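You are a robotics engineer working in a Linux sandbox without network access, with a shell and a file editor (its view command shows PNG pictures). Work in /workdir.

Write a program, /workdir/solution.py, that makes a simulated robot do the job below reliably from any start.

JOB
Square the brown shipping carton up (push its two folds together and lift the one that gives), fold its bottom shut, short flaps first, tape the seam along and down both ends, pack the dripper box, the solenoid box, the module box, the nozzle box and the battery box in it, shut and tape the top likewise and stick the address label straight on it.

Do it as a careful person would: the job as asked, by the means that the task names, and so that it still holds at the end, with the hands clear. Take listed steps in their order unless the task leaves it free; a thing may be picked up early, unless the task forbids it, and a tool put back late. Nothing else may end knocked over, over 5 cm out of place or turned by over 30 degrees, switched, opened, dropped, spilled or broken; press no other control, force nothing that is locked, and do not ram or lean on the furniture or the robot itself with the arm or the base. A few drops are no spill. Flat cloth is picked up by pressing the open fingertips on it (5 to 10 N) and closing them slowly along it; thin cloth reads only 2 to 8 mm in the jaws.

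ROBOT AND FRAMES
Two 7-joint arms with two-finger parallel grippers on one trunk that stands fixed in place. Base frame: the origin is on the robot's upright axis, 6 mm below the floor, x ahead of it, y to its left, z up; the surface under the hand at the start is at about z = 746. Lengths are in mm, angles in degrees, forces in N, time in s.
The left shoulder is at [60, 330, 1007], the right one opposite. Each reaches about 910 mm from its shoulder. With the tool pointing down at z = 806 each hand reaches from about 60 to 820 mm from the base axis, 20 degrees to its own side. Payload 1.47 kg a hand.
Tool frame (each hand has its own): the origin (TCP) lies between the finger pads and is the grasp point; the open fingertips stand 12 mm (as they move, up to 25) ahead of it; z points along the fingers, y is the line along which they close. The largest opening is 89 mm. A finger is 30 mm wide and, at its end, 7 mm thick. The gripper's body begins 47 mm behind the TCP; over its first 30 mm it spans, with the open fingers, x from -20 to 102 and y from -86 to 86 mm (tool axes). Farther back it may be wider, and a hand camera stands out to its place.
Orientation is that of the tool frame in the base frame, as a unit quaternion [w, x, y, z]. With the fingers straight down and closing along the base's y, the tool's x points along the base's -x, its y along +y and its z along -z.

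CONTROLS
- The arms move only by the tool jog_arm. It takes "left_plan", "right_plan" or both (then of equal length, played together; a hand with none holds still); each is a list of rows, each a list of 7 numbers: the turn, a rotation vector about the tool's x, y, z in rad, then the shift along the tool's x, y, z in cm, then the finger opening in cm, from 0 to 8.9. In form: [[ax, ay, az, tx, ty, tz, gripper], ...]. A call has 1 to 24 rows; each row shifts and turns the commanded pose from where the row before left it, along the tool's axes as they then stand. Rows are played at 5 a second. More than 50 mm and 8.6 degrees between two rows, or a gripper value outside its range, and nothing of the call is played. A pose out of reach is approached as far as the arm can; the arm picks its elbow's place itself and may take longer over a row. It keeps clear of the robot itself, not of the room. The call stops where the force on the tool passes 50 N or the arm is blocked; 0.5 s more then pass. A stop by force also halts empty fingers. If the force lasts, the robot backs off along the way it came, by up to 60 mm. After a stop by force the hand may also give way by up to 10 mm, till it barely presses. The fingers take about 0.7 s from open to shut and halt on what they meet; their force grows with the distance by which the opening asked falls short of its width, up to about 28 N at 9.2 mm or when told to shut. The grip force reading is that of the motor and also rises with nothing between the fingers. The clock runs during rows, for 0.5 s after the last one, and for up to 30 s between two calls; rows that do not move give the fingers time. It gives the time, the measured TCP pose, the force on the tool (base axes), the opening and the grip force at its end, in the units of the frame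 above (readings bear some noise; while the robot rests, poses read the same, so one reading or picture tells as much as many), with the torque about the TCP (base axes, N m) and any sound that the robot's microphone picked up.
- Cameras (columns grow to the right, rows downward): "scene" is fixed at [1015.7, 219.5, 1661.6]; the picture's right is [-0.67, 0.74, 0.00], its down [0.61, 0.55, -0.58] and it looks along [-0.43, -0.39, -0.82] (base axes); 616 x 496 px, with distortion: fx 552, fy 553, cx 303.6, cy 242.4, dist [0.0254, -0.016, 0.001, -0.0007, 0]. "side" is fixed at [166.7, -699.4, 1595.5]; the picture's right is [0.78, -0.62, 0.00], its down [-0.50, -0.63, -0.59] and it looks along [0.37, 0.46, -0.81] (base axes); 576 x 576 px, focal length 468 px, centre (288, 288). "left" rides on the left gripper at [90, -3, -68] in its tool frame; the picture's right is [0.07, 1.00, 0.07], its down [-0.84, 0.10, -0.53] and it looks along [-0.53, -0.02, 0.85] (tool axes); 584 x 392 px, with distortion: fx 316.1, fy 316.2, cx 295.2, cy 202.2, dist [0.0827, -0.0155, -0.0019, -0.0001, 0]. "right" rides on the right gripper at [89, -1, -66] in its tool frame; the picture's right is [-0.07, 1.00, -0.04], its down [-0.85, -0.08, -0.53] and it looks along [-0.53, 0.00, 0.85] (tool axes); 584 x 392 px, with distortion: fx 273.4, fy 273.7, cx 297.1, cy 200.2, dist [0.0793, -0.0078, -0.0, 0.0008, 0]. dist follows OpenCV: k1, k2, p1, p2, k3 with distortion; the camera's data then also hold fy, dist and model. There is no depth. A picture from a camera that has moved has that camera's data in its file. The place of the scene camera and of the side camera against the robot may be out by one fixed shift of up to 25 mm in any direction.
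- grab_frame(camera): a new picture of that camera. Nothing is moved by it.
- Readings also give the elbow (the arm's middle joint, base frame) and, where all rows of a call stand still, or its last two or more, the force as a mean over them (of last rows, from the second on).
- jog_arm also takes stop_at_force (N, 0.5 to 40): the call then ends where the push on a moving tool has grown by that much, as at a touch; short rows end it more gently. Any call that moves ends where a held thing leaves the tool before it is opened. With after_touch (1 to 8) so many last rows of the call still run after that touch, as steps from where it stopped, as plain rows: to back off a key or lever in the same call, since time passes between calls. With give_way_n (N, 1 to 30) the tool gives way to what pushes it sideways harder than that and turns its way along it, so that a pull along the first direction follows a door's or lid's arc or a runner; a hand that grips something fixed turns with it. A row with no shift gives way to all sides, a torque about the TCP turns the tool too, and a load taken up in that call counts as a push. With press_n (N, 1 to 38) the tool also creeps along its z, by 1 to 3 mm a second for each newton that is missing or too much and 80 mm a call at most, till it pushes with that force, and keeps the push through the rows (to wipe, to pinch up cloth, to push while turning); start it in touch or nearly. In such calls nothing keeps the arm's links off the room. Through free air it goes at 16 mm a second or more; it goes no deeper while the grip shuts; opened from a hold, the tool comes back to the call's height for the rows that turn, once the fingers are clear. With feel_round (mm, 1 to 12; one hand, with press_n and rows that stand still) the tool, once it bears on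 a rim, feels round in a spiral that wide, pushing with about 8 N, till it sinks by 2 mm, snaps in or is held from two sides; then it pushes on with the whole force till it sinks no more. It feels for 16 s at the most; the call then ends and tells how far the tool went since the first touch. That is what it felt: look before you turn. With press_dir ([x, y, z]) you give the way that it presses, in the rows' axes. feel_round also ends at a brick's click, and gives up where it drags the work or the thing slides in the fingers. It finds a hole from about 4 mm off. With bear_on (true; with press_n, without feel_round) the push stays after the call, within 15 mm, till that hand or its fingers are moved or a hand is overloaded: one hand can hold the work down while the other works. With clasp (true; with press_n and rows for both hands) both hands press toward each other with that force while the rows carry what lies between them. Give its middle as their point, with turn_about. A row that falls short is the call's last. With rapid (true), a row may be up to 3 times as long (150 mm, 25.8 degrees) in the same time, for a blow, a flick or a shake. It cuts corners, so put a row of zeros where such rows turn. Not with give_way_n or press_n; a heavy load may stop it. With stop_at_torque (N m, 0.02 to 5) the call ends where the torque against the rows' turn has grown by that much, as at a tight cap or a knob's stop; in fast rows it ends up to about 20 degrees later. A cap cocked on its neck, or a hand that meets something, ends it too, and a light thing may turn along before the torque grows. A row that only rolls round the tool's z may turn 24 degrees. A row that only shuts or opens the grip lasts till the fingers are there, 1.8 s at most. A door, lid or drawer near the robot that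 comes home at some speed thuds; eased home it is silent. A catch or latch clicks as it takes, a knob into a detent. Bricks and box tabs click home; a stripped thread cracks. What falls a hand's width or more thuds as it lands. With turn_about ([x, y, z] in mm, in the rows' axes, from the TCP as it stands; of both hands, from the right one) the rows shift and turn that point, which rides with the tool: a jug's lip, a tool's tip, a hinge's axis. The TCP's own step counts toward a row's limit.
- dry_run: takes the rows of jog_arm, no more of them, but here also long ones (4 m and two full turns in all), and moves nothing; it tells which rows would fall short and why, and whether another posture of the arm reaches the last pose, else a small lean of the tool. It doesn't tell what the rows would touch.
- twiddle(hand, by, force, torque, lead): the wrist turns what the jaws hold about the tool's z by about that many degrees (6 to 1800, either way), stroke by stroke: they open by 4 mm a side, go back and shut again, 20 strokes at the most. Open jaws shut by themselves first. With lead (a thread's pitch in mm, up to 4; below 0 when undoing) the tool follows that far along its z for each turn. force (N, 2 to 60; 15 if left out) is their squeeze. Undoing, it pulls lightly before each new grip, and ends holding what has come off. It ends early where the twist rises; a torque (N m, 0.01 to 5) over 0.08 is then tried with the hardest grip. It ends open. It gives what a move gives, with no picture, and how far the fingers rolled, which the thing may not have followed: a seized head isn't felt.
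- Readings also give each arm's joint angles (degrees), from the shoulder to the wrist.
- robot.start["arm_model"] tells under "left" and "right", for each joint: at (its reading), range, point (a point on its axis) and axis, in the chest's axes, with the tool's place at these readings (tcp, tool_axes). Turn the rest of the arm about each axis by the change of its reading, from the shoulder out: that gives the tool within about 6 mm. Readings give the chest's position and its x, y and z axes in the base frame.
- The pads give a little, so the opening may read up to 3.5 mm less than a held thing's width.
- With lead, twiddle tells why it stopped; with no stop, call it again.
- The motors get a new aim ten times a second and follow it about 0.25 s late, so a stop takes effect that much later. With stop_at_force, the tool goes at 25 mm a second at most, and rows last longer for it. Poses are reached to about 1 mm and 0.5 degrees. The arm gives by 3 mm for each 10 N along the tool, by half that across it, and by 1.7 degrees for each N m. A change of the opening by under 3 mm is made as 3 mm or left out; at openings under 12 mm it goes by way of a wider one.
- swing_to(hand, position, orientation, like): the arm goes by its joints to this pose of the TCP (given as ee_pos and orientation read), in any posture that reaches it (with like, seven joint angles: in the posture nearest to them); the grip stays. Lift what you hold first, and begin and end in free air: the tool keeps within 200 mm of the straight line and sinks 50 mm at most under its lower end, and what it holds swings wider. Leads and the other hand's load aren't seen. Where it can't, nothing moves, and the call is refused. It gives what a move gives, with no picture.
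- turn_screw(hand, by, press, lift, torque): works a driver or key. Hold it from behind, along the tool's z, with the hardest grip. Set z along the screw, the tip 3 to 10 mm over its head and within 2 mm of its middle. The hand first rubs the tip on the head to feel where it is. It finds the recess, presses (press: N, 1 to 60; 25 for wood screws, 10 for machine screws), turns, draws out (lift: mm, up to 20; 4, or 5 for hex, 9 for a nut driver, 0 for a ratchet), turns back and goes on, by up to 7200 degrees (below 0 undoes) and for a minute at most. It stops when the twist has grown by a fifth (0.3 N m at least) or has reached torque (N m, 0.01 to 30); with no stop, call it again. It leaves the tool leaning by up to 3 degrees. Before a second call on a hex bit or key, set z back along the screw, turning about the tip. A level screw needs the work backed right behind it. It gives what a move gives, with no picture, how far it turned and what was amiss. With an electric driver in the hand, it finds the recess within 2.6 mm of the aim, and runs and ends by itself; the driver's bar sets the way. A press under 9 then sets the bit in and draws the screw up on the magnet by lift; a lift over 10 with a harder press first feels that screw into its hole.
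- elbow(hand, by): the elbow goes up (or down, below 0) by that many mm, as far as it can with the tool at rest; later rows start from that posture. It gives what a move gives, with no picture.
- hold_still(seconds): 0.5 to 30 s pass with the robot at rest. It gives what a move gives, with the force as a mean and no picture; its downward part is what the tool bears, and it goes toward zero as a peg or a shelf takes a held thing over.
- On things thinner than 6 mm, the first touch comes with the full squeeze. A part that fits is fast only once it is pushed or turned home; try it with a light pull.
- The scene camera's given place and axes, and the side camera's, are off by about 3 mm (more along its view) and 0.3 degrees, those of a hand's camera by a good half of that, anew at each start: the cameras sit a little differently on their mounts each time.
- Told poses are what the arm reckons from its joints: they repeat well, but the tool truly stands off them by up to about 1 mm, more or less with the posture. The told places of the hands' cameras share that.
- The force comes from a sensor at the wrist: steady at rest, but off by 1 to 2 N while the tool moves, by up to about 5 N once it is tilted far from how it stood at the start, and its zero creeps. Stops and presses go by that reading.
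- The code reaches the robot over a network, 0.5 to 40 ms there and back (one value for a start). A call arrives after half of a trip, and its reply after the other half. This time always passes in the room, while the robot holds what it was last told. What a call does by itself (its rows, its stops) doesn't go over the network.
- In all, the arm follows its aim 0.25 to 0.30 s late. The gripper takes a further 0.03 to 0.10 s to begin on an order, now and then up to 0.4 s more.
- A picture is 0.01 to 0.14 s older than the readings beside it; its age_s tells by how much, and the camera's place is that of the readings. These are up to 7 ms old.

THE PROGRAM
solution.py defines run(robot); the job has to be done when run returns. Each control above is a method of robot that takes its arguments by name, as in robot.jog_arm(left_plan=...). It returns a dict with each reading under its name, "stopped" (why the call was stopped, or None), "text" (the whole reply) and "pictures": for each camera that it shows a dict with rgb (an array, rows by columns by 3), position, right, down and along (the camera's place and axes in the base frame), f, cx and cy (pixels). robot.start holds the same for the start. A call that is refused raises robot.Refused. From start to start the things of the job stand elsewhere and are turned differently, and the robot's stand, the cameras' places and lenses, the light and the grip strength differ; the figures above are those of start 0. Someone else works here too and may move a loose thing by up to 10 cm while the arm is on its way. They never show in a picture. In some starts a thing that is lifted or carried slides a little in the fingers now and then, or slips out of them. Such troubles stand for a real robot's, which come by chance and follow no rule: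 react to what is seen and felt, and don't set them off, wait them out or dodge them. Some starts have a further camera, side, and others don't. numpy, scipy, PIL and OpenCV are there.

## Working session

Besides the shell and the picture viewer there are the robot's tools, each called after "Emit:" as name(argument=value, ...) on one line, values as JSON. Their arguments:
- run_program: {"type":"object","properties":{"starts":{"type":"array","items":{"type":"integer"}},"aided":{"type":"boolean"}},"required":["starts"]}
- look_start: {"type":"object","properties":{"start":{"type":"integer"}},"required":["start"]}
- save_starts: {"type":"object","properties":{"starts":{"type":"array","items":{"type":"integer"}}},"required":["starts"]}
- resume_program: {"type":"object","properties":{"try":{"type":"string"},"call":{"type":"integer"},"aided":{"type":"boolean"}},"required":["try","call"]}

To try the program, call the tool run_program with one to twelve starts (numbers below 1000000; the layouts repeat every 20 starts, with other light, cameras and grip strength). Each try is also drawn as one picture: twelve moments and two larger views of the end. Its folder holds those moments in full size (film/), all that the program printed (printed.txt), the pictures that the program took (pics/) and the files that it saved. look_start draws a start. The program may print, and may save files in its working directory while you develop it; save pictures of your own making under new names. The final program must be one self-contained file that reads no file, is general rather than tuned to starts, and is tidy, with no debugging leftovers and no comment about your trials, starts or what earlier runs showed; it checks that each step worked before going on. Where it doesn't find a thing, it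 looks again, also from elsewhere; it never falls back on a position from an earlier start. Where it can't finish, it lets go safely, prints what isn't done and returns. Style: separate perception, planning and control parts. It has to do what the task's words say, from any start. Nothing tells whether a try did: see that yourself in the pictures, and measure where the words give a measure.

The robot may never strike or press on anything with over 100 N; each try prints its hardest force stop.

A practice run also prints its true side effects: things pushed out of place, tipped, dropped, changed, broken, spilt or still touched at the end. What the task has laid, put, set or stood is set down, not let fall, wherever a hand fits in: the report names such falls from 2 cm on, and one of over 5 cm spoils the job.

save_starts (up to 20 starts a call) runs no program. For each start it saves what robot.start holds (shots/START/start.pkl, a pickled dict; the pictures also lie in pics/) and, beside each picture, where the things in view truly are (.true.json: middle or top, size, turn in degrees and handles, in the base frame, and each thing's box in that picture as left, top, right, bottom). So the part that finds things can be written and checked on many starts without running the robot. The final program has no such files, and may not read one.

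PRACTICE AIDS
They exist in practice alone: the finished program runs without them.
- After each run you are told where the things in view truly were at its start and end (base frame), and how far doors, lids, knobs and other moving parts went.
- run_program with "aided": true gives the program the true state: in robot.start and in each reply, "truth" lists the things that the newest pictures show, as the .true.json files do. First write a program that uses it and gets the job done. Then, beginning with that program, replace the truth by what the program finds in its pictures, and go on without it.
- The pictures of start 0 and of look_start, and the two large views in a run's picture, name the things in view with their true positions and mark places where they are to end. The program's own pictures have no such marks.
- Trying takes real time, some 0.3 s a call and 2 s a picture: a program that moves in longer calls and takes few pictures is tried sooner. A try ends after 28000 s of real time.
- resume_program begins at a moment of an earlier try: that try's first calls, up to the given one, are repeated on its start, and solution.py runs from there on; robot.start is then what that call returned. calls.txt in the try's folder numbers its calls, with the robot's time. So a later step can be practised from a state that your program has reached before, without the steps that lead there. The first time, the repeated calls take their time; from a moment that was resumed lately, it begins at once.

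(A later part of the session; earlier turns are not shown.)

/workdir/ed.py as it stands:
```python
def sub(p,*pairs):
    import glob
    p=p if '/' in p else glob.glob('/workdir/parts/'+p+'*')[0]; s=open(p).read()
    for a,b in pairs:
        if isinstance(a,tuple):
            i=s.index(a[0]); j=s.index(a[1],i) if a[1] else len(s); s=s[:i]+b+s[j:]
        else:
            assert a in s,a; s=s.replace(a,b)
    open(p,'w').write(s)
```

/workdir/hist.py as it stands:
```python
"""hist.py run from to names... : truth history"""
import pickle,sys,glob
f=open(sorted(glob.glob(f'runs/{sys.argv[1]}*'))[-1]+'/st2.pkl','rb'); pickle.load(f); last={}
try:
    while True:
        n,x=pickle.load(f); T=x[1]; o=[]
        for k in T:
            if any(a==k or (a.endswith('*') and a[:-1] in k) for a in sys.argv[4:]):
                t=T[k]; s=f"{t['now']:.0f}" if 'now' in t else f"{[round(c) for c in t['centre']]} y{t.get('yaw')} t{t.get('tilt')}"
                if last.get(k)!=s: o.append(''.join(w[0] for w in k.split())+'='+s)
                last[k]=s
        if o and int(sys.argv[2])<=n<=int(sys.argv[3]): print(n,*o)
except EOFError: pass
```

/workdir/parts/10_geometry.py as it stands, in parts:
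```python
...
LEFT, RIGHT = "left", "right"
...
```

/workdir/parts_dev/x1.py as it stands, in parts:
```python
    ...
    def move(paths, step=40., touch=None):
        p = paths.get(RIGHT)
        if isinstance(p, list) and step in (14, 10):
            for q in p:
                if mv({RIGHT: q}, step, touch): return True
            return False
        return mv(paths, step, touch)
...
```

```bash
cd /workdir && cat parts/60_job.py
```

```text
# ======================================================================================
# THE JOB
# ======================================================================================

class Job:
    """The steps of the job. Each looks first, acts, and checks what came of it."""

    def __init__(self, hands):
        self.hands, self.scene = hands, Scene(hands.planner)
        self.lookout = Lookout(hands, self.scene)
        self.unloaded, self.gun_home = {}, None
        self.upright = set()        # the hands whose flap has not been bent yet

    def steps(self):
        return [("survey the bench", self.lookout.survey), ("square the carton", self.square),
                ("stand the carton up", self.stand_up), ("fold the bottom shut", partial(self.fold, 120, 3)),
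                ("tape the bottom", self.tape), ("turn the carton over", self.turn_over),
                *[(f"pack the {name} box", partial(self.pack, name)) for name in BOX_SIZES],
                ("fold the top shut", partial(self.fold, 104, 9)), ("tape the top", self.tape),
                ("stick the label on", self.stick_label)]

    def clear_hands(self, hands=(LEFT, RIGHT)):
        for hand in hands:
            self.hands.withdraw(hand, self.scene.level + 270)

    def insist(self, action, mend=None, hands=(LEFT, RIGHT), tries=3):
        """Do something; if it fails, take the hands clear, mend what has to be mended, and begin it anew."""
        for _ in range(tries - 1):
            try:
                return action()
            except Failed as trouble:
                print(f"trying again: {trouble}")
                self.clear_hands(hands)
                if mend:
                    mend()
        return action()

    def set_down(self, hand, pose, touch=3, early=30):
        """Lower a held thing to a pose, or till it stands a little `early`, and let go of it."""
        hands = self.hands
        if not hands.move({hand: shifted(pose, -Z * 14)}, step=10, touch=touch) or hands.pose(hand).p[2] > pose.p[2] + early:
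            raise Failed(f"the {hands.loads[hand].name} does not come to stand where it should")
        hands.unload(hand)
        hands.grip(hand, pose.g)

    def put_on_bench(self, hand, pose, touch=3):
        self.hands.reach(hand, [from_above(pose)], NEAR_THINGS)
        self.set_down(hand, pose, touch, 90)
        self.hands.move({hand: from_above(pose)[0]})

    def put_back(self, hand):
        name, source, grasp = self.hands.loads[hand]
        home = self.gun_home if name == "gun" else source
        self.put_on_bench(hand, source.relative_to(grasp).carrier(home.centre, home.R, max(grasp.g + 10, 56)), 7)

    def let_go(self):
        """Put back whatever is still held, and take the hands clear."""
        self.clear_hands()
        for hand in list(self.hands.loads):
            with contextlib.suppress(Failed):
                self.put_back(hand)

    def press_along(self, paths, force, travel, step):
        """Bear down at the start of paths, given by hand, and keep that depth along them."""
        hands = self.hands
        for hand in paths:
            hands.bear(hand, -Z, force, self.unloaded[hand], travel)
        hands.move({hand: [shifted(pose, hands.aim[hand].p - path[0].p) for pose in path[1:]]
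                    for hand, path in paths.items()}, step=step)

    def tare(self, *hands):
        self.unloaded.update({hand: self.hands.force(hand) for hand in hands})

    def check_clasp(self, carton):
        if min((self.hands.force(hand) - self.unloaded[hand]) @ carton.R[:, 0] * OUTWARD[hand] for hand in OTHER) < 3.5:
            raise Failed("the hands have no hold of the carton")

    # ---- erecting and turning the carton ----

    def put_aside(self, name):
        box = self.lookout.box(name)
        self.move_box(name, box, [(99, LEFT, (0, 0))], box.centre + Y * 330)

    def make_room_for(self, plan, wanted):
        """The choice that a plan makes. As long as its margin is scant, boxes are first moved out of the way."""
        rated = plan()
        for name in self.scene.boxes_in_the_way():
            if rated[0] < 10:
                with contextlib.suppress(Failed):
                    self.insist(partial(self.put_aside, name), self.let_go)
                self.let_go()
                rated = plan()
        return chosen([rated], wanted)

    def drag(self, flat):
        (reach, slide, leave), goal = self.make_room_for(partial(self.scene.dragging, flat), "room to square the carton")
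        self.hands.approach_both(whole([reach, slide, leave]), NEAR_THINGS)
        self.hands.play(reach)
        self.tare(LEFT, RIGHT)
        self.press_along(slide.paths, 8, 20, slide.step)
        self.hands.play(leave)
        self.scene.obstacles["carton"] = goal
        self.hands.park(LEFT)

    def open_up(self):
        hands, scene = self.hands, self.scene
        for drags_left in (3, 2, 1, 0):
            flat = self.lookout.flat_carton()
            margin, plan = scene.squaring(flat)
            if margin > 2 * drags_left:
                break
            if not drags_left:
                raise Failed("the carton does not come to lie where it can be squared")
            self.drag(flat)
        stages, tube = plan
        hands.approach_both(whole(stages), NEAR_THINGS)
        if hands.play(*stages[:2]):
            raise Failed("a finger has met something beside the fold")
        self.tare(LEFT, RIGHT)
        hands.play(stages[2])
        self.check_clasp(flat)
        hands.play(*stages[3:-1])
        hands.wait(14)
        hands.play(stages[-1])
        scene.note_carton(tube)
        if abs(self.lookout.carton(LEFT, "tube")[1]) > 14:
            raise Failed("the carton does not stay square")

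    def square(self):
        self.insist(self.open_up)

    def tip(self, goal, turn):
        hands, start = self.hands, self.scene.carton
        stages = chosen([self.scene.tipping(start, goal, turn)], "room to clasp the carton")
        reach, squeeze, carry, land, release, leave = stages
        hands.approach_both(whole(stages), NEAR_THINGS)
        if hands.play(reach):
            raise Failed("a hand has met something beside the carton")
        self.tare(LEFT, RIGHT)
        hands.play(squeeze)
        self.check_clasp(start)
        hands.play(carry, land)
        hands.move({hand: shifted(hands.aim[hand], goal.R[:, 0] * OUTWARD[hand] * 6) for hand in OTHER}, step=3)
        hands.play(release, leave)
        self.scene.note_carton(goal)

    def tip_from(self, state, goal, turn, check=None):
        """Tip the carton; if it gets away or falls back as it was, find it again."""
        scene, height = self.scene, self.scene.carton.centre[2]

        def action():
            self.tip(goal, turn)
            if check:
                check()

        def mend():
            scene.note_carton(carton_at(scene.carton.centre, height, scene.carton.yaw), state == "taped")
            self.lookout.carton(LEFT, state)

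        self.insist(action, mend)

    def stand_up(self):
        place = self.make_room_for(self.scene.standing_place, "place to work on the carton")
        self.tip_from("tube", place, 90, partial(self.lookout.carton, RIGHT, "open"))

    def look_in(self):
        self.hands.park(RIGHT)
        self.lookout.carton(LEFT, "open")

    def turn_over(self):
        lying, upright, turn = self.make_room_for(self.scene.turning, "room to turn the carton over")
        self.tip_from("taped", lying, turn)
        self.tip_from("mouth away" if turn < 0 else "mouth near", upright, turn, self.look_in)

    # ---- shutting and taping ----

    def lead_flaps(self, paths):
        """From above, lead flaps along paths, given by hand; bear down on the edges of those that stand upright."""
        hands, first = self.hands, 2
        self.tare(*paths)
        hands.move({hand: path[1] for hand, path in paths.items()}, step=8)
        if self.upright & paths.keys():
            self.press_along({hand: path[1:6] for hand, path in paths.items()}, 12, 7, 9)
            self.upright, first = self.upright - paths.keys(), 6
        hands.move({hand: path[first:] for hand, path in paths.items()}, step=9)

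    def fold_short(self, crease_angle, crease_time):
        hands, flaps = self.hands, Flaps(self.scene.carton)
        paths = {hand: flaps.short(hand, crease_angle) for hand in OTHER}
        hands.approach_both(paths, NEAR_CARTON)
        self.lead_flaps(paths)
        hands.wait(crease_time)
        hands.move({hand: flaps.off_short(hand, crease_angle) for hand in OTHER})

    def fold_long(self):
        """Fold the long flaps over the short ones. The left hand is left holding them."""
        hands, flaps, touched = self.hands, Flaps(self.scene.carton), (*NEAR_CARTON, LEFT, RIGHT)
        hands.approach(LEFT, [flaps.left_path()], touched, self.scene.taping(flaps.carton)[1])
        over, high, low, down = (flaps.across_short(above) for above in (135, 60, 15, -7))
        hands.approach(RIGHT, [[over, down, over] + flaps.near()], touched, hands.bulk(LEFT, flaps.far()))
        upright = LEFT in self.upright
        if upright:
            hands.move({RIGHT: shifted(down, Z * 65)})
            hands.move({RIGHT: down}, step=10)
        self.lead_flaps({LEFT: flaps.far()[:-3]})
        if upright:
            hands.move({RIGHT: [low, high, over]}, step=25)
        hands.move({LEFT: flaps.far()[-3:]}, step=9)
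        hands.bear(LEFT, -Z, 12, self.unloaded[LEFT], 20)

        hands.move({RIGHT: flaps.near()[0]})
        self.lead_flaps({RIGHT: flaps.near()})
        hands.bear(RIGHT, -Z, 10, self.unloaded[RIGHT], 14)
        hands.move({LEFT: flaps.to_seam()}, step=15)
        hands.bear(LEFT, -Z, 13, self.unloaded[LEFT], 22)
        hands.shift(RIGHT, Z * 70 + flaps.u * 40)
        self.scene.note_carton(flaps.carton, shut=True)
        self.lookout.carton(RIGHT, "shut")

    def find_rim(self):
        if self.upright:
            with contextlib.suppress(Failed):
                self.lookout.carton(RIGHT, "open")

    def fold(self, crease_angle, crease_time):
        for action in (partial(self.fold_short, crease_angle, crease_time), self.fold_long):
            self.upright = set(OTHER)
            self.insist(action, self.find_rim)

    def ease_gun_over(self, gun):
        hands = self.hands
        paths = gun_nudges(gun, self.lookout.hub_side(gun), hands.planner.arms[RIGHT].shoulder)
        path = paths[hands.approach(RIGHT, paths, ("gun",))][1:]
        self.tare(RIGHT)
        hands.move({RIGHT: shifted(path[0], Z * 5)}, step=10)
        self.press_along({RIGHT: path}, 6, 18, 6)

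    def turn_gun_over(self, gun):
        hands, flips = self.hands, list(gun_flips(gun, self.gun_home))
        reach, lift, land = flips[hands.approach(RIGHT, [sum(flip, []) for flip in flips], ("gun", "bench"))]
        self.grip_gun(reach[-1])
        hands.move({RIGHT: lift}, step=14)
        hands.move({RIGHT: land}, step=10, touch=11)
        hands.grip(RIGHT, reach[-1].g)
        hands.shift(RIGHT, Z * 100, step=20)

    def flat_gun(self):
        """Find the gun. If a fall has left it on edge or upside down, it is first laid on its side plate."""
        for _ in range(3):
            gun = self.lookout.gun()
            if gun.R[2, 2] < -0.5:
                return gun
            if not self.gun_home:
                break
            (self.turn_gun_over if gun.R[2, 2] > 0.5 else self.ease_gun_over)(gun)
        raise Failed("the tape gun does not lie flat")

    def grip_gun(self, grasp, gun=None):
        """Go down to a grasp and close on the handle; if the gun is given, look first whether it is still there."""
        hands = self.hands
        if hands.move({RIGHT: grasp}, step=10, touch=8):
            raise Failed("the fingers have come down on the tape gun")
        if gun and norm(gun_offset(hands.look(RIGHT), gun)) > 14:
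            raise Failed("the tape gun has been moved")
        if not 12 < hands.grip(RIGHT, 0) < 32:
            hands.grip(RIGHT, grasp.g)
            raise Failed("the fingers have missed the tape gun")

    def take_gun(self):
        hands, gun = self.hands, self.flat_gun()
        grasps = gun_grasps(gun)
        grasp = grasps[hands.approach(RIGHT, [from_above(pose) for pose in grasps], ("gun", "bench"))]
        self.grip_gun(grasp, gun)
        hands.load(RIGHT, "gun", gun_balls(gun_as_held()))
        self.gun_home = self.gun_home or gun
        hands.shift(RIGHT, Z * 12, step=3)
        hands.shift(RIGHT, Z * 100, step=25)

    def present_gun(self):
        """Bring the gun to the start of its run, and return that run for the gun as it sits in the fingers."""
        hands, carton, held = self.hands, self.scene.carton, gun_as_held()
        if RIGHT not in hands.loads:
            self.take_gun()
        hands.approach(RIGHT, [TapeRun(carton, held).path()], (*NEAR_CARTON, LEFT), hands.bulk(LEFT, [Flaps(carton).on_corner(0)]))
        _, gun, grasp = hands.loads[RIGHT]
        held, play = gun.relative_to(grasp), GUN_REST - math.degrees(math.acos(-grasp.R[2, 2]))
        along, _, droop = gun_offset(hands.look(RIGHT), held.carried_by(hands.pose(RIGHT)))
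        if abs(along) > 14 or droop > play + 6.5:
            self.put_back(RIGHT)
            raise Failed("the tape gun has slid in the fingers")
        return TapeRun(carton, drooped(held, along, 0, np.clip(droop, 2.5, play)))

    def return_gun(self):
        if RIGHT in self.hands.loads:
            self.put_back(RIGHT)
        gun = self.flat_gun()
        if self.gun_home and (norm(gun.centre - self.gun_home.centre) > 30 or angle_between(gun.R, self.gun_home.R) > 18):
            self.take_gun()
            raise Failed("the tape gun is not back in its place")
        self.gun_home = None

    def tidy_gun(self):
        """Put the gun back. If it is out of the hand but cannot be brought to its place, the job can still go on."""
        try:
            self.insist(self.return_gun, tries=4)
        except Failed as trouble:
            if RIGHT in self.hands.loads:
                raise
            print(f"not done: put the tape gun back ({trouble})")
            self.clear_hands()

    def roll_along(self, path):
        """Lead the gun's roller along the lid. The tape takes only under a firm push, so that is mended after each stretch."""
        hands = self.hands
        for before, pose in zip(path, path[1:]):
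            hands.bear(RIGHT, -Z, 8.5, self.unloaded[RIGHT], 12)
            hands.move({RIGHT: shifted(pose, hands.aim[RIGHT].p - before.p)}, step=7)

    def lay_tape(self):
        hands, flaps = self.hands, Flaps(self.scene.carton)
        way = self.insist(self.present_gun, hands=[RIGHT], tries=4)
        hands.bear(LEFT, -Z, 20, self.unloaded[LEFT], 16)

        hands.move({RIGHT: way.lead_in()}, step=25)
        self.tare(RIGHT)
        hands.bear(RIGHT, way.ahead, 7, self.unloaded[RIGHT], 32)
        hands.move({RIGHT: way.climb(way.place(hands.aim[RIGHT])[0])}, step=6)
        self.roll_along(way.first_half())

        hands.move({LEFT: flaps.to_corner()}, step=18)
        hands.bear(LEFT, -Z, 20, self.unloaded[LEFT], 26)
        self.roll_along(way.second_half())
        hands.move({RIGHT: way.round_edge(way.place(hands.aim[RIGHT])[1])}, step=7)
        hands.bear(RIGHT, -way.ahead, 7, hands.force(RIGHT), 32)
        hands.move({RIGHT: way.descent(way.place(hands.aim[RIGHT])[0])}, step=6)
        hands.move({RIGHT: way.cut()}, step=20)
        hands.move({LEFT: flaps.on_corner(90)})

        self.tidy_gun()
        if not self.lookout.tape_holds():
            raise Failed("the tape does not lie along the seam and down both ends")

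    def hold_shut_again(self):
        self.tidy_gun()
        self.insist(self.fold_long)

    def tape(self):
        self.insist(self.lay_tape, self.hold_shut_again)

    # ---- packing ----

    def lift_box(self, name, hand, grasp):
        hands, box = self.hands, self.scene.obstacles[name]
        hands.reach(hand, [from_above(grasp)], NEAR_THINGS)
        hands.move({hand: shifted(grasp, Z * 50)})
        if hands.move({hand: grasp}, step=10, touch=6):
            raise Failed(f"the fingers have come down on something at the {name} box")
        if not box_lies_at(hands.look(hand), name, box, self.scene.things(name)):
            raise Failed(f"the {name} box has been moved")
        held = box.relative_to(grasp)
        if not hands.grip_gently(hand, 2 * np.abs(held.R[1]) @ held.half):
            hands.grip(hand, grasp.g)
            raise Failed(f"the fingers have missed the {name} box")
        hands.load(hand, name, np.array([[*held.at(side * held.half[0] / 2, 0, 0), 34] for side in (-1, 1)]))
        hands.shift(hand, Z * 10, step=5)
        hands.shift(hand, Z * 100, step=30)

    def move_box(self, name, box, holds, near):
        hand, grasp, pose = self.scene.relay(name, box, holds, near)
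        self.lift_box(name, hand, grasp)
        self.put_on_bench(hand, pose)

    def take_box(self, name):
        """Lift a box with a grip that suits packing; one that lies awkwardly is first moved to a better place."""
        scene = self.scene
        box = self.lookout.box(name)
        holds = scene.packing_holds(box)
        if first_good(scene.packing_grips(name, box, holds), 10)[0] < 3:
            self.move_box(name, box, holds, scene.carton.at(-250, -40, 0))
            box = self.lookout.box(name)
        self.lift_box(name, *chosen(scene.packing_grips(name, box, holds), f"way to take the {name} box", 10))

    def bring_in(self, name):
        """Set a box into the carton, unless it has slipped into it."""
        hands, scene = self.hands, self.scene
        if hands.loads:
            self.lookout.packed(next(iter(hands.loads)), scene.packed)
        elif not scene.in_carton(scene.obstacles[name]):
            self.take_box(name)
        for hand, (_, box, grasp) in list(hands.loads.items()):
            overhead, pose = chosen([scene.setting(hand, box.relative_to(grasp))], f"room for the {name} box in the carton")
            hands.reach(hand, [[overhead, pose]], NEAR_CARTON)
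            self.set_down(hand, pose)
            hands.shift(hand, Z * 42, step=10)
            hands.move({hand: overhead})

    def pack(self, name):
        hands, scene = self.hands, self.scene
        self.insist(partial(self.bring_in, name), tries=5)
        del scene.obstacles[name]
        nearest = min(OTHER, key=lambda hand: norm(hands.pose(hand).p - scene.carton.centre))
        self.insist(partial(self.lookout.packed, nearest, [name]))

    # ---- labelling ----

    def take_label(self):
        hands, label = self.hands, self.lookout.label()
        back = -label.R[:, 0]
        paths = ranked(self.scene.label_paths(self.scene.carton))
        _, before, grasp = paths[hands.reach(LEFT, paths, NEAR_LABEL)]
        hands.move({LEFT: before})
        if hands.move({LEFT: grasp}, step=10, touch=6):
            hands.move({LEFT: before})
            raise Failed("the fingers have met the label feeder")
        hands.grip(LEFT, 0)
        hands.load(LEFT, "label", np.array([(x, 0, z, 32) for x in (-25, 25) for z in (45, 95)]))
        hands.shift(LEFT, (back + Z) * 30, step=4)
        hands.shift(LEFT, back * 20 + Z * 90, step=15)
        if share([hands.look(LEFT)], "white", Block(label.at(10, 0, 0), label.R, vec(30, 40, 0)).points(8)) > 0.4:
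            hands.unload(LEFT)
            raise Failed("the label has stayed on the feeder")

    def press_label(self, way, along, across=0):
        self.hands.move({RIGHT: [shifted(self.hands.aim[RIGHT], Z * 12), way.pressing(along, across, 12), way.pressing(along, across)]}, step=15)
        self.hands.bear(RIGHT, -Z, 9, self.unloaded[RIGHT], 12)

    def stick_label(self):
        hands, scene = self.hands, self.scene
        self.insist(self.take_label, hands=[LEFT])
        flip = np.sign(hands.loads[LEFT].grasp.R[2, 1])
        ways = [Labelling(scene.carton, side, flip) for side in (-1, 1)]
        way = ways[hands.reach(LEFT, [way.path() for way in ways], NEAR_CARTON)]
        hands.approach(RIGHT, [[way.pressing(120, 0, 70), way.pressing(38), way.pressing(-38)]],
                       (*NEAR_CARTON, LEFT), hands.bulk(LEFT, way.laying()))
        self.tare(RIGHT)
        hands.move({LEFT: way.laying()}, step=8)
        self.press_label(way, 38)
        self.press_label(way, 10)
        hands.unload(LEFT)
        hands.move({LEFT: way.leaving()}, step=8)
        for along, across in ((-38, 0), (-38, 30), (0, 30), (38, 30), (38, -30), (0, -30), (-38, -30)):
            self.press_label(way, along, across)
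        hands.shift(RIGHT, Z * 90)
        if not label_lies_at(self.lookout.picture(RIGHT, way.place.centre, 280), way.place):
            raise Failed("the label does not lie straight on the carton")
```

```bash
cd /workdir; python3 hist.py 068_start69 508 562 'red*' | cut -c1-150 | head -60; W=110 ./tr 068_69 540 562 | head -40; grep -n "def gun_flips" -A32 parts/40_moves.py
```

```text
524 rtg=[478, -642, 767] y-31.0 t0
525 rtg=[470, -639, 833] y-31.0 t29
526 rtg=[502, -657, 940] y-32.0 t63
527 rtg=[471, -638, 927] y-36.0 t84
528 rtg=[461, -662, 926] y-97.0 t84
529 rtg=[439, -667, 926] y-153.0 t84
530 rtg=[422, -648, 926] y148.0 t84
531 rtg=[507, -698, 937] y-30.0 t122
532 rtg=[471, -678, 900] y-30.0 t121
533 rtg=[437, -658, 879] y-30.0 t122
534 rtg=[434, -654, 855] y-29.0 t139
535 rtg=[460, -671, 765] y-30.0 t176
536 rtg=[461, -670, 765] y-30.0 t175
537 rtg=[461, -671, 765] y-30.0 t176
547 rtg=[460, -671, 765] y-31.0 t176
548 rtg=[450, -664, 829] y-31.0 t152
549 rtg=[493, -691, 949] y-30.0 t127
550 rtg=[464, -674, 933] y-29.0 t107
551 rtg=[433, -672, 932] y-88.0 t106
552 rtg=[418, -644, 933] y-147.0 t106
553 rtg=[434, -617, 932] y153.0 t106
554 rtg=[520, -667, 939] y-32.0 t65
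555 rtg=[486, -648, 904] y-32.0 t64
556 rtg=[453, -629, 882] y-32.0 t63
557 rtg=[452, -627, 881] y-32.0 t59
#540 pic right
#541 t949 swing turn_gun_over._approach | r [ 400.1 -609.1 994.6] F[ 0.1 -0.2 -0.4] w88.7 
#542 t950 swing turn_gun_over._approach | r [ 376.3 -613.3 965.8] F[ 0. -0.3 -0.3] w88.7 
#543 t952 swing turn_gun_over._approach | r [ 366.5 -610.5 929.9] F[ 0.3 -0.7 -0.5] w88.7 
#544 t954 swing turn_gun_over._approach | r [ 372.5 -597.2 888.6] F[-0.1 -0.3 -0.2] w88.7 
#545 t955 turn_gun_over._approach | r [ 372.6 -598.5 889.7] F[ 0.2 -0.2 -0.6] w49.6 
#546 t960 grip_gun.move | r [ 373.8 -597.9 779.5] F[ 0. -0.2 -0.3] w49.6 
#547 t962 grip_gun.grip | r [ 373.4 -597.7 779.7] F[0.4 0. 0. ] w22.1 
#548 t964 turn_gun_over.move | r [ 373.5 -598. 899.3] F[ 0. -0.2 -3.7] w22.1 
#549 t967 turn_gun_over.move | r [ 442. -640.5 1054.7] F[ 0.2 -0.1 -4.5] w22.1 
#550 t968 turn_gun_over.move | r [ 448.9 -644.7 1056.4] F[ 0.4 -0.1 -4.1] w22.1 
#551 t970 turn_gun_over.move | r [ 448.8 -644.2 1055.9] F[ 0.3 0.6 -3.7] w22.1 
#552 t972 turn_gun_over.move | r [ 449.3 -644.3 1056.3] F[ 0.3 -0.1 -4. ] w22.1 
#553 t975 turn_gun_over.move | r [ 449.4 -644.3 1055.8] F[ 0.5 0.2 -3.7] w22.1 
#554 t977 turn_gun_over.move | r [ 458.3 -649.5 1049.3] F[ 0.7 -0.9 -4.8] w22.1 
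#555 t980 turn_gun_over.move | r [ 423.4 -629.6 1014.1] F[ 0.2 -1. -4.3] w22.1 
#556 t982 turn_gun_over.move | r [ 389. -609.9 990.9] F[ 0.4 -1.2 -1.1] w22.1 
#557 t983 turn_gun_over.move | r [ 382.2 -604.6 986. ] F[ 0.1 -1. -4.6] w22.1 {'stopped': 'touch'}
#558 t984 turn_gun_over.grip | r [ 382.6 -605.7 987.2] F[ 0. -1. -0.6] w49.6 
#559 t986 turn_gun_over.shift | r [ 382.5 -603.9 1087.3] F[ 0.2 -1.1 -0.4] w49.6 {'heard': 'thud, thud'}
#560 t988 picture._approach | r [ 422.6 -633. 1009.1] F[ 0.4 -0.7 -0.6] w88.7 
#561 t988 picture._approach | r [ 422.1 -631.3 1008.1] F[ 0.2 -0.3 -0.4] w88.7 
#562 pic right
259:def gun_flips(gun, home):
260-    """Paths that right a gun which lies upside down: to its handle's end, up and about, and down at its home.
261-
262-    Lifted by that end, it swivels in the fingers till it hangs; it is then laid down nose first.
263-    """
264-    start, end = gun.at(-105, GUN_GRIP[1], -10), home.at(-105, GUN_GRIP[1], 0)
265-    first, shortest = leaning(-gun.R[:, 0], -20), wrap(home.yaw - gun.yaw - 180)
266-    reach = from_above(opened(tip_pose(start, first), 50))
267-    for lean, ahead, turn in itertools.product((44, 28, 18), (80, 0), (shortest, shortest - math.copysign(360, shortest))):
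268-        top = start + gun.R[:, 0] * ahead + Z * 275
269-        about = [tip_pose(top, leaning(-heading(gun.yaw + angle), 0)) for angle in sweep(0, turn, 60)]
270-        land = [tip_pose(end + home.R[:, 0] * on + Z * up, leaning(home.R[:, 0], lean + more))
271-                for on, up, more in ((110, 265, 44 - lean), (70, 230, 0), (30, 205, 0), (0, 160, 0), (0, -12, 0))]
272-        yield reach, [tip_pose(start + Z * 120, first), tip_pose(top, first), *about, land[0]], land[1:]
273-
274-
275-def gun_as_held():
276-    gun = Block(np.zeros(3), rot(X, 180), GUN_HALF)
277-    return gun.relative_to(Pose(gun.at(*GUN_GRIP), leaning(X, GUN_REST), 0))
278-
279-
280-def gun_balls(held):
281-    spots = ((38, -9, 62), (100, 30, 32), (138, 45, 32), (-100, 15, 22), (-135, 15, 22))
282-    return np.array([[*held.at(x, y, 0), radius] for x, y, radius in spots])
283-
284-
285-class TapeRun:
286-    """The way of the gun's roller: up the right wall, along the seam and down the left wall.
287-
288-    A place on it is the distance to the left of the carton's middle, the height over the lid,
289-    and the slope of the handle.
290-    """
291-
```

```bash
cd /workdir && cat parts/50_control.py
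```

```text
# ======================================================================================
# CONTROL
# ======================================================================================

class NoWay(Failed):
    """An arm cannot get to where it is wanted."""


Load = namedtuple("Load", "name source grasp")
Load.__doc__ = "A thing in a hand: its block as it lay, and the pose and width with which it was gripped."


class Hands:
    """Moves the two hands by poses in the base frame and keeps their readings."""

    # ahead of the base, to its left, and over the shoulder
    PARKING = {LEFT: ((410, 330, 90), (410, 230, 90), (380, 330, 330), (380, 250, 450)),
               RIGHT: ((410, -450, 90), (410, -300, 90), (280, -660, 90))}

    def __init__(self, robot):
        self.robot = robot
        self.reading = robot.start
        self.planner = MotionPlanner(robot.start)
        self.aim = {hand: opened(self.pose(hand), WIDE) for hand in OTHER}
        self.loads = {}

    def call(self, control, **arguments):
        reply = getattr(self.robot, control)(**arguments)
        if "left_ee_pos" in reply:
            self.reading = reply
        return reply

    def pose(self, hand):
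        w, x, y, z = self.reading[hand + "_orientation"]
        return Pose(vec(*self.reading[hand + "_ee_pos"]), Rotation.from_quat([x, y, z, w]).as_matrix(), self.width(hand))

    def width(self, hand):
        return float(self.reading[hand + "_width"])

    def force(self, hand):
        return vec(*self.reading[hand + "_wrist_force"])

    def joints(self, hand):
        return vec(*self.reading[hand + "_joint angles"])

    def bulk(self, hand, path=None):
        """The room that an arm takes up now, or will take up on a path."""
        q = self.joints(hand)[None]
        if path is None:
            return self.planner.bulk(hand, q, self.width(hand))
        return self.planner.bulk(hand, self.planner.arms[hand].follow(q, self.planner.rows(path))[0][0], path[-1].g)

    def view(self, picture):
        """A picture, with the parts marked that show the robot itself."""
        view = View(picture)
        for hand in OTHER:
            pose, (centres, radii, _) = self.pose(hand), self.bulk(hand)
            view.cover(block.carried_by(pose) for block in hand_blocks(pose.g))
            view.cover(Block(centres[0, i], view.axes.T, vec(1, 1, 0.5) * radii[i]) for i in range(len(Arm.ARM_RADII)))
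        return view

    def look(self, camera):
        return self.view(self.call("grab_frame", camera=camera)["pictures"][camera])

    def wait(self, seconds):
        self.call("hold_still", seconds=float(seconds))

    def resync(self, hand):
        self.aim[hand] = opened(self.pose(hand), self.aim[hand].g)

    @staticmethod
    def row(start, goal):
        twist = Rotation.from_matrix(start.R.T @ goal.R).as_rotvec()
        return [*twist.tolist(), *(start.R.T @ (goal.p - start.p) / 10).tolist(), float(goal.g) / 10]

    def load(self, hand, name, balls):
        """Note that a hand has gripped one of the obstacles; balls in the tool's frame cover it from now on."""
        self.loads[hand] = Load(name, self.planner.obstacles.pop(name), opened(self.aim[hand], self.width(hand)))
        self.planner.loads[hand] = balls

    def unload(self, hand):
        """Note that what a hand held now lies under it."""
        name, source, grasp = self.loads.pop(hand)
        now = source.relative_to(grasp).carried_by(self.pose(hand))
        self.planner.obstacles[name] = Block(at_height(now.centre, source.centre[2]), rot(Z, now.yaw - source.yaw) @ source.R, source.half)
        self.planner.loads[hand] = None

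    def check(self, trouble):
        """Raise what has gone wrong in a move. Fingers that only pressed on a thing may report it lost, which is harmless."""
        if "blocked" in trouble or "leant on" in trouble:
            self.planner.mind_wall(self.bulk(LEFT))
        lost = "left the tool" in trouble
        for hand, load in list(self.loads.items()):
            if lost and f"({OTHER[hand]} hand)" not in trouble or max(self.width(hand), 6) < load.grasp.g - 3:
                self.unload(hand)
                raise Failed(f"the {load.name} has slipped out of the fingers")
        if trouble and not lost:
            raise Failed(trouble)

    def move(self, paths, step=40.0, touch=None):
        """Play paths, given by hand, at `step` mm a row. With `touch`, stop at that force and tell so.

        A hand that carries a load keeps its grip, whatever opening the poses have.
        """
        paths = {hand: [path] if isinstance(path, Pose) else path for hand, path in paths.items()}
        for hand in paths.keys() & self.loads.keys():
            paths[hand] = [opened(pose, self.aim[hand].g) for pose in paths[hand]]
        rows = densify(self.aim, paths, step, 8)
        options = {} if touch is None else {"stop_at_force": float(touch)}
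        count = len(next(iter(rows.values())))
        size = math.ceil(count / math.ceil(count / 24))
        for first in range(0, count, size):
            part = {hand: [self.aim[hand]] + rows[hand][first:first + size] for hand in paths}
            plans = {hand + "_plan": list(map(self.row, poses, poses[1:])) for hand, poses in part.items()}
            reply = self.call("jog_arm", **plans, **options)
            self.aim.update({hand: poses[-1] for hand, poses in part.items()})
            trouble = reply["stopped"] or next((key for key in reply if "out of reach" in key or "leant on" in key), "")
            aims = dict(self.aim)
            for hand in OTHER if trouble else ():
                self.resync(hand)
            if touch and ("as much as was asked" in trouble or "force on the tool" in trouble):
                return True
            self.check(trouble)
            if trouble:
                played = first + int(re.search(r"row (\d+)", trouble)[1]) - 1
                return self.move({**aims, **{hand: rows[hand][played:] for hand in paths}}, step, touch)
        return False

    def play(self, *stages):
        """Play stages one after the other, and tell whether a touch ended them."""
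        return any(self.move(stage.paths, step=stage.step, touch=stage.touch) for stage in stages)

    def bear(self, hand, direction, force, unloaded, travel):
        """Creep till a hand pushes with a force. Unlike a stop at a touch, this keeps the other hand's push."""
        start = self.pose(hand).p
        for _ in range(16):
            missing = force - (unloaded - self.force(hand)) @ direction
            if abs(missing) < 0.2 * force:
                return
            if (self.pose(hand).p - start) @ direction > travel - 2:
                break
            self.shift(hand, direction * (3.0 if missing > 0.85 * force else np.clip(missing / 1.8, -4, 4)))
        raise Failed(f"the {hand} hand finds nothing firm to press on")

    def shift(self, hand, by, **options):
        return self.move({hand: shifted(self.aim[hand], by)}, **options)

    def grip(self, hand, opening):
        self.move({hand: [opened(self.aim[hand], opening)] * 2})
        return self.width(hand)

    def grip_gently(self, hand, width):
        """Close on a thing of about this width with some 12 N; tells whether it is there."""
        asked = width - 2
        while self.grip(hand, asked) > width - 9:
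            if self.width(hand) - asked > 4:
                return self.width(hand) < width + 7
            asked = self.width(hand) - 5.5
        return False

    def settle(self, hand, pose):
        """In free air, take out what the hand stands off a pose."""
        actual = self.pose(hand)
        if norm(actual.p - pose.p) > 1.3 or angle_between(actual.R, pose.R) > 0.6 or self.aim[hand].g != pose.g:
            self.resync(hand)
            self.move({hand: pose})

    def swing(self, hand, goal):
        """Go to a posture by the joints, in stretches short enough to be foreseen; tells whether it got there."""
        start = self.joints(hand)
        length = np.abs((goal - start) * (1, 1, 1, 1, 0.7, 0.7, 0.4)).max()
        if length < 32:
            place, turn = self.planner.arms[hand].forward(goal)[:2]
            x, y, z, w = Rotation.from_matrix(turn).as_quat().tolist()
            with contextlib.suppress(self.robot.Refused):
                reply = self.call("swing_to", hand=hand, position=place.tolist(), orientation=[w, x, y, z], like=goal.tolist())
                self.resync(hand)
                self.check(reply["stopped"] or "")
                if not reply["stopped"]:
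                    return np.abs(self.joints(hand) - goal).max() < 15
        return length > 10 and self.swing(hand, (start + goal) / 2) and self.swing(hand, goal)

    def approach(self, hand, paths, touched=(), beside=None, again=True):
        """Bring a hand through free air to the start of one of some paths, in a posture that suits all of it.

        `beside` is where the other arm will be meanwhile, if not where it is. Returns the path's index.
        """
        planner, other, start = self.planner, self.bulk(OTHER[hand]), self.joints(hand)
        beside = beside or other.padded(20)
        for index, path in enumerate(paths):
            way = planner.straight_way(hand, self.joints(hand), self.aim[hand], path, other, beside, touched)
            if way:
                self.move({hand: way}, step=45)
                self.settle(hand, path[0])
                return index
        for index, path in enumerate(paths):
            for trail in planner.best_trails(hand, path, self.joints(hand), beside, touched)[0][:4]:
                way = planner.joint_way(hand, self.joints(hand), trail[0], self.width(hand), other)
                if way and all(self.swing(hand, posture) for posture in way):
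                    self.settle(hand, path[0])
                    return index
        if again and norm(self.joints(hand) - start) > 5:
            return self.approach(hand, paths, touched, beside, False)
        raise NoWay(f"the {hand} arm finds no clear way")

    def park(self, hand, beside=None):
        """Take a hand out of the other's way, up and to its own side."""
        here, level = self.aim[hand], Z * self.planner.arms[hand].shoulder
        turns = sorted((frame(X * lean - Z, heading(yaw)) for lean in (0, 0.5, 2) for yaw in range(0, 360, 45)),
                       key=lambda R: angle_between(R, here.R))
        self.approach(hand, [[Pose(level + spot, R, here.g)] for spot in self.PARKING[hand] for R in turns[:8]], (), beside)

    def reach(self, hand, paths, touched=()):
        """Like `approach`, but the other hand is idle and makes way if it has to."""
        try:
            return self.approach(hand, paths, touched)
        except NoWay:
            bulks = (self.planner.expected_bulk(hand, path, self.joints(hand), touched) for path in paths)
            self.park(OTHER[hand], next((bulk.padded(30) for bulk in bulks if bulk), None))
            return self.approach(hand, paths, touched)

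    def withdraw(self, hand, height):
        """Raise a hand straight up to a height, or as far as it gets."""
        self.resync(hand)
        with contextlib.suppress(Failed):
            self.shift(hand, Z * max(height - self.aim[hand].p[2], 1), step=20)

    def approach_both(self, paths, touched=()):
        """Bring both hands to the starts of paths that they are to play together."""
        touched = (*touched, LEFT, RIGHT)
        for first, clear_away in ((LEFT, False), (RIGHT, False), (LEFT, True), (RIGHT, True)):
            second = OTHER[first]
            expected = self.planner.expected_bulk(second, paths[second], self.joints(second), touched)
            if expected is None:
                break
            try:
                if clear_away:
                    self.park(second)
                self.approach(first, [paths[first]], touched, expected)
                self.approach(second, [paths[second]], touched, self.bulk(first, paths[first]))
                return
            except NoWay:
                continue
        raise NoWay("the arms find no clear way")
```

```bash
cd /workdir && sed -n 222,258p parts/40_moves.py; cat parts/55_lookout.py; cat parts/70_run.py
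```

```text
                + [tip_pose(self.point(-self.n, angle, FLAP, 45), turn_at(angle)) for angle in (58, 74, 90)])

    def on_seam(self, above):
        return tip_pose(self.carton.at(-80, 0, LID + above), self.low, 56, x=-15)

    def on_corner(self, above):
        return tip_pose(self.carton.at(-80, 66, LID + above), self.low, 0, x=-15)

    def to_seam(self):
        return [shifted(self.far()[-1], Z * 35), self.on_seam(35), self.on_seam(0)]

    def to_corner(self):
        return [opened(self.on_seam(20), 62), self.on_corner(20), self.on_corner(0)]

    def left_path(self):
        """All that the left hand does from the long flaps on till the seam is taped."""
        return self.far() + self.to_seam() + self.to_corner()


def gun_grasps(gun):
    """The hand leans toward the handle's end, so that the handle comes to rest under the gripper."""
    return [Pose(gun.at(*GUN_GRIP), leaning(gun.R[:, 0], lean), 56) for lean in (44, 36, 28)]


def gun_nudges(gun, hub_side, shoulder):
    """Paths on which a fingertip bears on top of the roll of a gun that stands on edge, and leads it over."""
    foot, axis = gun.at(*GUN_ROLL) - hub_side * 27 - Z * GUN_AXLE, np.cross(hub_side, Z)
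    away = unit(at_height(gun.centre - shoulder, 0))

    def path(R):
        arc = [touching(foot + rot(axis, angle) @ (hub_side * 17 + Z * (GUN_AXLE + 55)), rot(axis, angle) @ Z, R)
               for angle in sweep(0, 38)]
        return [shifted(arc[0], Z * 60), *arc, shifted(arc[-1], Z * 60)]

    return [path(frame(away * slant - Z, rot(Z, yaw) @ away)) for slant in (0.4, 0.7, 0) for yaw in (0, 90, -90)]



BENCH_UNDER_SHOULDERS = 267     # a first guess, good to some cm; the height is then felt
WALL_GAP = 51                   # from the bench's left end to the wall
SURVEY_SPOTS = ((RIGHT, 510, -530), (RIGHT, 480, -180), (LEFT, 470, 190))
FURTHER_SPOTS = ((LEFT, 370, 170), (LEFT, 640, 100), (RIGHT, 640, -350), (RIGHT, 400, -620), (LEFT, 480, 320))


class Lookout:
    """Takes the hands' cameras to the things, and keeps the scene up to date."""

    def __init__(self, hands, scene):
        self.hands, self.scene = hands, scene

    def picture(self, hand, target, reach, slant=0.0, bias=np.zeros(3)):
        """A picture of a point from above, slanting away from the shoulder at least as much as asked."""
        away = unit(at_height(target - self.hands.planner.arms[hand].shoulder, 0))
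        self.hands.approach(hand, [[pose] for more in (0, 0.25, 0.6)
                                   for pose in viewing_poses(target, reach, away * (slant + more) + bias - Z, self.hands.aim[hand])])
        return self.hands.look(hand)

    def pictures(self, hand, target, reach, slant=0.0, bias=np.zeros(3)):
        """One picture of a point, then further ones from elsewhere for as long as they are wanted."""
        for farther, aside in ((0, 0 * X), (60, 0.3 * Y), (60, -0.3 * Y), (130, 0.25 * X)):
            with contextlib.suppress(NoWay):
                yield self.picture(hand, target, reach + farther, slant, bias + aside)

    def overviews(self, spots):
        for hand, x, y in spots:
            with contextlib.suppress(NoWay):
                yield self.picture(hand, vec(x, y, self.scene.level), 470, bias=X * (x - 390) / 650)

    # ---- the whole bench ----

    def note_all(self, views):
        """Find all things in some views; returns the names of those that are not to be seen."""
        scene, level = self.scene, self.scene.level
        bench = scene.bench = find_bench(views, level)
        label, gun = find_label(views, bench), find_gun(views, level)
        found = {"carton": find_flat_carton(views, level), "gun": gun, "leaflet": find_leaflet(views, bench),
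                 "label": label, "feeder": label and feeder_under(label),
                 **{name: find_box(views, name, level, [gun] if gun else []) for name in BOX_SIZES}}
        scene.obstacles.update({name: block for name, block in found.items() if block},
                               bench=bench._replace(half=bench.half + (10, 300, 0)),
                               wall=spanning((-3000, 3000), (bench.half[1] + WALL_GAP, 3000), (0, 3000), bench.centre, bench.R),
                               back=spanning((bench.half[0], 3000), (-3000, 3000), (0, 3000), bench.centre, bench.R))
        return [name for name, block in found.items() if not block]

    def feel_level(self, views):
        """The height of the bench, by a touch on a bare spot of it."""
        hands = self.hands
        for spot in free_spots(self.scene.bench, self.scene.things(), vec(500, -100, 0), 45)[:120:4]:
            hand, patch = LEFT if spot[1] > 0 else RIGHT, Block(spot, np.eye(3), vec(30, 30, 0)).points(6)
            if norm(spot - hands.planner.arms[hand].shoulder) > 720 or share(views, "wood", patch) < 0.97:
                continue
            poses = [tip_pose(spot, R) for R in upright_turns(hands.aim[hand])]
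            try:
                pose = poses[hands.approach(hand, [from_above(pose, 120) for pose in poses], ("bench",))]
            except NoWay:
                continue
            hands.move({hand: shifted(pose, Z * 35)})
            touched = hands.move({hand: shifted(pose, -Z * 35)}, step=2, touch=3)
            level = hands.pose(hand).p[2] - tip_reach(0)
            hands.shift(hand, Z * 120)
            if touched:
                return level
        raise Failed("the height of the bench cannot be felt")

    def survey(self):
        hands, scene = self.hands, self.scene
        level = scene.level = hands.planner.arms[LEFT].shoulder[2] - BENCH_UNDER_SHOULDERS
        views = [hands.look(hand) for hand in OTHER]
        end = bench_edge(views, level, np.arange(56, 125.), np.arange(250, 1000, 4.))
        scene.obstacles.update(wall=spanning((end.distance + WALL_GAP - 10, 3000), (-3000, 3000), (0, 3000), R=rot(Z, end.yaw)),
                               bench=spanning((0, 3000), (-3000, 3000), (0, level + 110)),
                               back=spanning((620, 3000), (-3000, 3000), (0, level + 300)))
        views += self.overviews(SURVEY_SPOTS)
        self.note_all(views)
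        scene.level = self.feel_level(views)
        further = self.overviews(FURTHER_SPOTS)
        while (missing := self.note_all(views)) and (view := next(further, None)):
            views.append(view)
        if set(missing) - {"leaflet"}:
            raise Failed("not to be seen: " + ", ".join(missing))

    # ---- single things ----

    def locate(self, name, find, free_hands, reach=320):
        """Look closely at a thing where it was last seen; if it is gone, look around for it."""
        def close_look(target):
            hand = min(free_hands, key=lambda hand: norm(target - self.hands.planner.arms[hand].shoulder) + 150 * OUTWARD[hand])
            if OTHER[hand] in free_hands and norm((self.hands.pose(OTHER[hand]).p - target)[:2]) < 200:
                hand = OTHER[hand]
            return next(filter(None, map(find, self.pictures(hand, target, reach))), None)

        target = self.scene.obstacles[name].centre
        spots = [spot for spot in SURVEY_SPOTS[::-1] + FURTHER_SPOTS if spot[0] in free_hands]
        thing = close_look(target) or next(filter(None, map(find, self.overviews(spots))), None)
        if not thing:
            raise Failed(f"the {name} is not to be seen")
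        if norm(thing.centre - target) > 70:
            thing = close_look(thing.centre) or thing
        self.scene.obstacles[name] = thing
        return thing

    def flat_carton(self):
        return self.locate("carton", lambda view: find_flat_carton([view], self.scene.level), [RIGHT], 430)

    def gun(self):
        def find(view):
            return next(filter(None, (find_gun([view], self.scene.level, rest) for rest in GUN_RESTS)), None)

        return self.locate("gun", find, [RIGHT], 340)

    def hub_side(self, gun):
        """The way that a standing gun's red hub faces. On the other side the plate hides half of it."""
        side = np.sign(gun.R[:, 2] @ (self.hands.planner.arms[RIGHT].shoulder - gun.centre))
        facing, ring = side * gun.R[:, 2], gun.outward(GUN_ROLL + circle(24) + side * 26 * Z)
        view = self.picture(RIGHT, ring.mean(0), 280, bias=-0.6 * facing)
        return facing if share([view], "solenoid", ring) > 0.75 else -facing

    def label(self):
        label = self.locate("label", lambda view: find_label([view], self.scene.bench), [LEFT], 280)
        self.scene.obstacles["feeder"] = feeder_under(label)
        return label

    def box(self, name):
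        """Glare can wash out a box's colour, so it is fitted to two pictures from different sides."""
        views = []

        def find(view):
            view.cover([self.scene.obstacles["carton"]])
            views.append(view)
            return len(views) > 1 and find_box(views[-2:], name, self.scene.level, [self.scene.obstacles["gun"]])

        return self.locate(name, find, list(OTHER))

    def carton(self, hand, state):
        """Find the erect carton anew; returns the picture and the angle by which the walls are askew."""
        scene, bulk = self.scene, self.scene.obstacles["carton"]
        if state == "tube":
            views = self.pictures(hand, bulk.at(-40, 0, bulk.half[2]), 340, bias=bulk.R[:, 0] * 0.65)
        else:
            views = self.pictures(hand, bulk.at(0, 0, bulk.half[2]), 300, 0.22)
        for view in views:
            if found := fit_carton(view, state, scene.carton):
                scene.note_carton(found[0], state in ("shut", "taped"))
                return view, found[1]
        raise Failed(f"the carton is not to be seen as it should be now ({state})")

    def packed(self, hand, names):
        """Look into the carton and note where some boxes lie in it."""
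        scene, names = self.scene, list(names)
        first = self.carton(hand, "open")[0]
        floor = scene.carton.centre[2] + Packing.FLOOR
        for view in itertools.chain([first], self.pictures(hand, scene.carton.centre, 400)):
            for name in list(names):
                box = find_box([view], name, floor, [scene.obstacles["gun"]])
                if box and scene.in_carton(box):
                    scene.packed[name] = box
                    names.remove(name)
            if not names:
                return
        raise Failed(f"the {names[0]} box is not to be seen in the carton")

    def tape_holds(self):
        """Whether the flaps stay shut, with tape along the seam and down both ends."""
        view = self.carton(LEFT, "taped")[0]
        carton = self.scene.carton
        u, n = carton.R[:, 0], carton.R[:, 1]
        checks = [shows_tape(view, (carton.at(-102, 0, LID), carton.at(102, 0, LID)), n)]
        for hand, side in OUTWARD.items():
            tab = carton.at(side * END, 0, LID - 12), carton.at(side * END, 0, LID - 34)
            with contextlib.suppress(NoWay):
                checks.append(shows_tape(self.picture(hand, tab[0], 260, bias=-side * u * 0.7), tab, n))
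        return all(checks)



def run(robot):
    job = Job(Hands(robot))
    steps = job.steps()
    for index, (_, step) in enumerate(steps):
        try:
            step()
        except (Failed, robot.Refused) as trouble:
            job.let_go()
            print(f"gave up: {trouble}")
            print("not done: " + "; ".join(name for name, _ in steps[index:]))
            return
    job.clear_hands()
    print("the carton is packed, taped and labelled")
```

```bash
cd /workdir && python3 - <<'E'
from ed import sub
sub('40',("(0, 160, 0), (0, -12, 0))]","(0, 160, 0), (0, 40, 0), (0, -12, 0))]"))
sub('60',("""        hands.move({RIGHT: land}, step=10, touch=11)
""","""        hands.move({RIGHT: land[:-1]}, step=7)
        hands.move({RIGHT: land[-1]}, step=10, touch=11)
"""))
E
cat mk; cat b; cat parts_dev/main.py; (time ./mk 60 61 62 63 64 65 66 67 68 69 70 71 72 73 74 75 76 77 78 79) 2>&1 | tail -30
```

```text
#!/bin/bash
# mk k... : mock (k<20 plain, <1000 disturbed, >=1000 mixed layouts); prints only what went wrong
cp solution.py /tmp/keep.py; ./b mockjob; mv solution.py /tmp/mocksol.py; cp /tmp/keep.py solution.py
printf '%s\n' "$@" | xargs -P 2 -I{} sh -c 'OMP_NUM_THREADS=1 OPENBLAS_NUM_THREADS=1 timeout 400 python3 mock.py {} > /tmp/mk{}.txt 2>&1'
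python3 - "$@" <<'P'
import sys,re
ok=0
for k in sys.argv[1:]:
    t=open(f'/tmp/mk{k}.txt').read(); good='label on' in t; ok+=good
    ex=[re.sub(r':\d+|insist > |_approach > |> approach ','',re.sub(r':\d+','',l))[4:130] for l in t.splitlines() if l.startswith('EXC')]
    ag=sorted({l[14:50] for l in t.splitlines() if l.startswith('trying') and 'been moved' not in l}); hit=[l.split(' ',2)[2] for l in t.splitlines() if ' HIT ' in l]
    if not good or ag or hit: print(k,'ok' if good else 'FAIL '+(ex[0] if ex else t[-100:]),ag if good and ag else '',hit[:2] or '')
print(ok,'of',len(sys.argv)-1)
P
#!/bin/bash
# [UNTIL=word] ./b "devfile ..." [try call]...   (several pairs: the one that matches robot.start is taken)
D=$1; shift; L=""; while [ $# -gt 1 ]; do L="$L('$1', $2), "; shift 2; done
( cat parts/*.py; echo "RESUMES = [$L]; RESUME = ('', 0); UNTIL = '$UNTIL'"; cat parts_dev/dev.py parts_dev/main.py; for f in $D; do cat parts_dev/$f.py; done ) > solution.py; python3 -m py_compile solution.py
def start_job(b):
    j = Job(b); j.done = []
    if b.jobstate: j.__dict__.update(b.jobstate[0]); j.scene.__dict__.update(b.jobstate[1])
    b.job = j; return j
def main(b):
    j = start_job(b)
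    for name, step in j.steps():
        if name in j.done: continue
        try: step()
        except Failed:
            print('EXC', ' > '.join(f'{f.name}:{f.lineno}' for f in traceback.extract_tb(sys.exc_info()[2])[1:]), repr(sys.exc_info()[1])[:300], f'#{b.n}')
            if not MOCK: j.let_go()
            return
        j.done.append(name); print(f"== #{b.n} cpu{time.process_time():.0f} {name}" if MOCK else f"#{b.n} {name.replace(' the', '').replace('pack ', '')[:4]};", end='\n' if MOCK else ' ')
        if UNTIL and UNTIL in name: return
    j.clear_hands()
_chosen = chosen
def chosen(rated, wanted, enough=14):
    t = time.process_time(); m, c = first_good(rated, enough); bl = [x for x in ([c] if isinstance(c, Block) else c or []) if isinstance(x, Block)]
    if m < 9 or bl and (MOCK or m < 14) or 'hold' in wanted: print('  chose', wanted[:14], round(m), bl and (bl[-1].centre[:2].round().tolist(), round(bl[-1].yaw)) or '')
    return _chosen([(m, c)], wanted)
_fc = fit_carton
def fit_carton(view, state, guess):
    r = _fc(view, state, guess); d = r and ((r[0].centre - guess.centre) @ guess.R)[:2]
    if not r or min(fit_carton.q) < .70 or norm(d) > (20 if state == 'tube' else 10) or abs(r[1]) > (8 if state == 'tube' else 3): print('  fit', state, np.round(fit_carton.q, 2).tolist(), d, r and np.array([r[0].yaw - guess.yaw, r[1]]))
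    return r
_fg = gun_offset
def gun_offset(view, gun):
    r = _fg(view, gun)
    if norm(r) > 8: print('  gun', r)
    return r
_bl = box_lies_at
def box_lies_at(view, name, box, others):
    r = _bl(view, name, box, others); q = box_lies_at.r
    if not r or norm(q[1]) > 7: print('  close', name, round(q[0]), q[1][:2], round(q[2]))
    return r
_un = Hands.unload; _ld = Hands.load
def _inhand(s, hand, name):
    t = s.T.get({'gun': 'red tape gun', 'label': 'address label'}.get(name, name + ' box'))
    return t and name in BOX_SIZES and [(vec(*t['centre']) - s.pose(hand).p) @ s.pose(hand).R]
def _load(s, hand, name, balls): _ld(s, hand, name, balls); s.S['in'] = _inhand(s, hand, name)
def _unload(s, hand):
    a, c = s.S.get('in'), _inhand(s, hand, s.loads[hand].name)
    if a and c and norm(a[0] - c[0]) > 3 and not MOCK: print(f'  #{s.n} slid', c[0] - a[0])
    _un(s, hand)
Hands.load, Hands.unload = _load, _unload
75 ok ['left hand out of reach'] 
20 of 20

real	5m28.848s
user	9m36.798s
sys	0m4.167s
```

```bash
cd /workdir; ./b ""; df -h /workdir | tail -1; du -sh runs
```

```text
/dev/vda        252G  3.9G   78G   5% /
2.2G	runs
```

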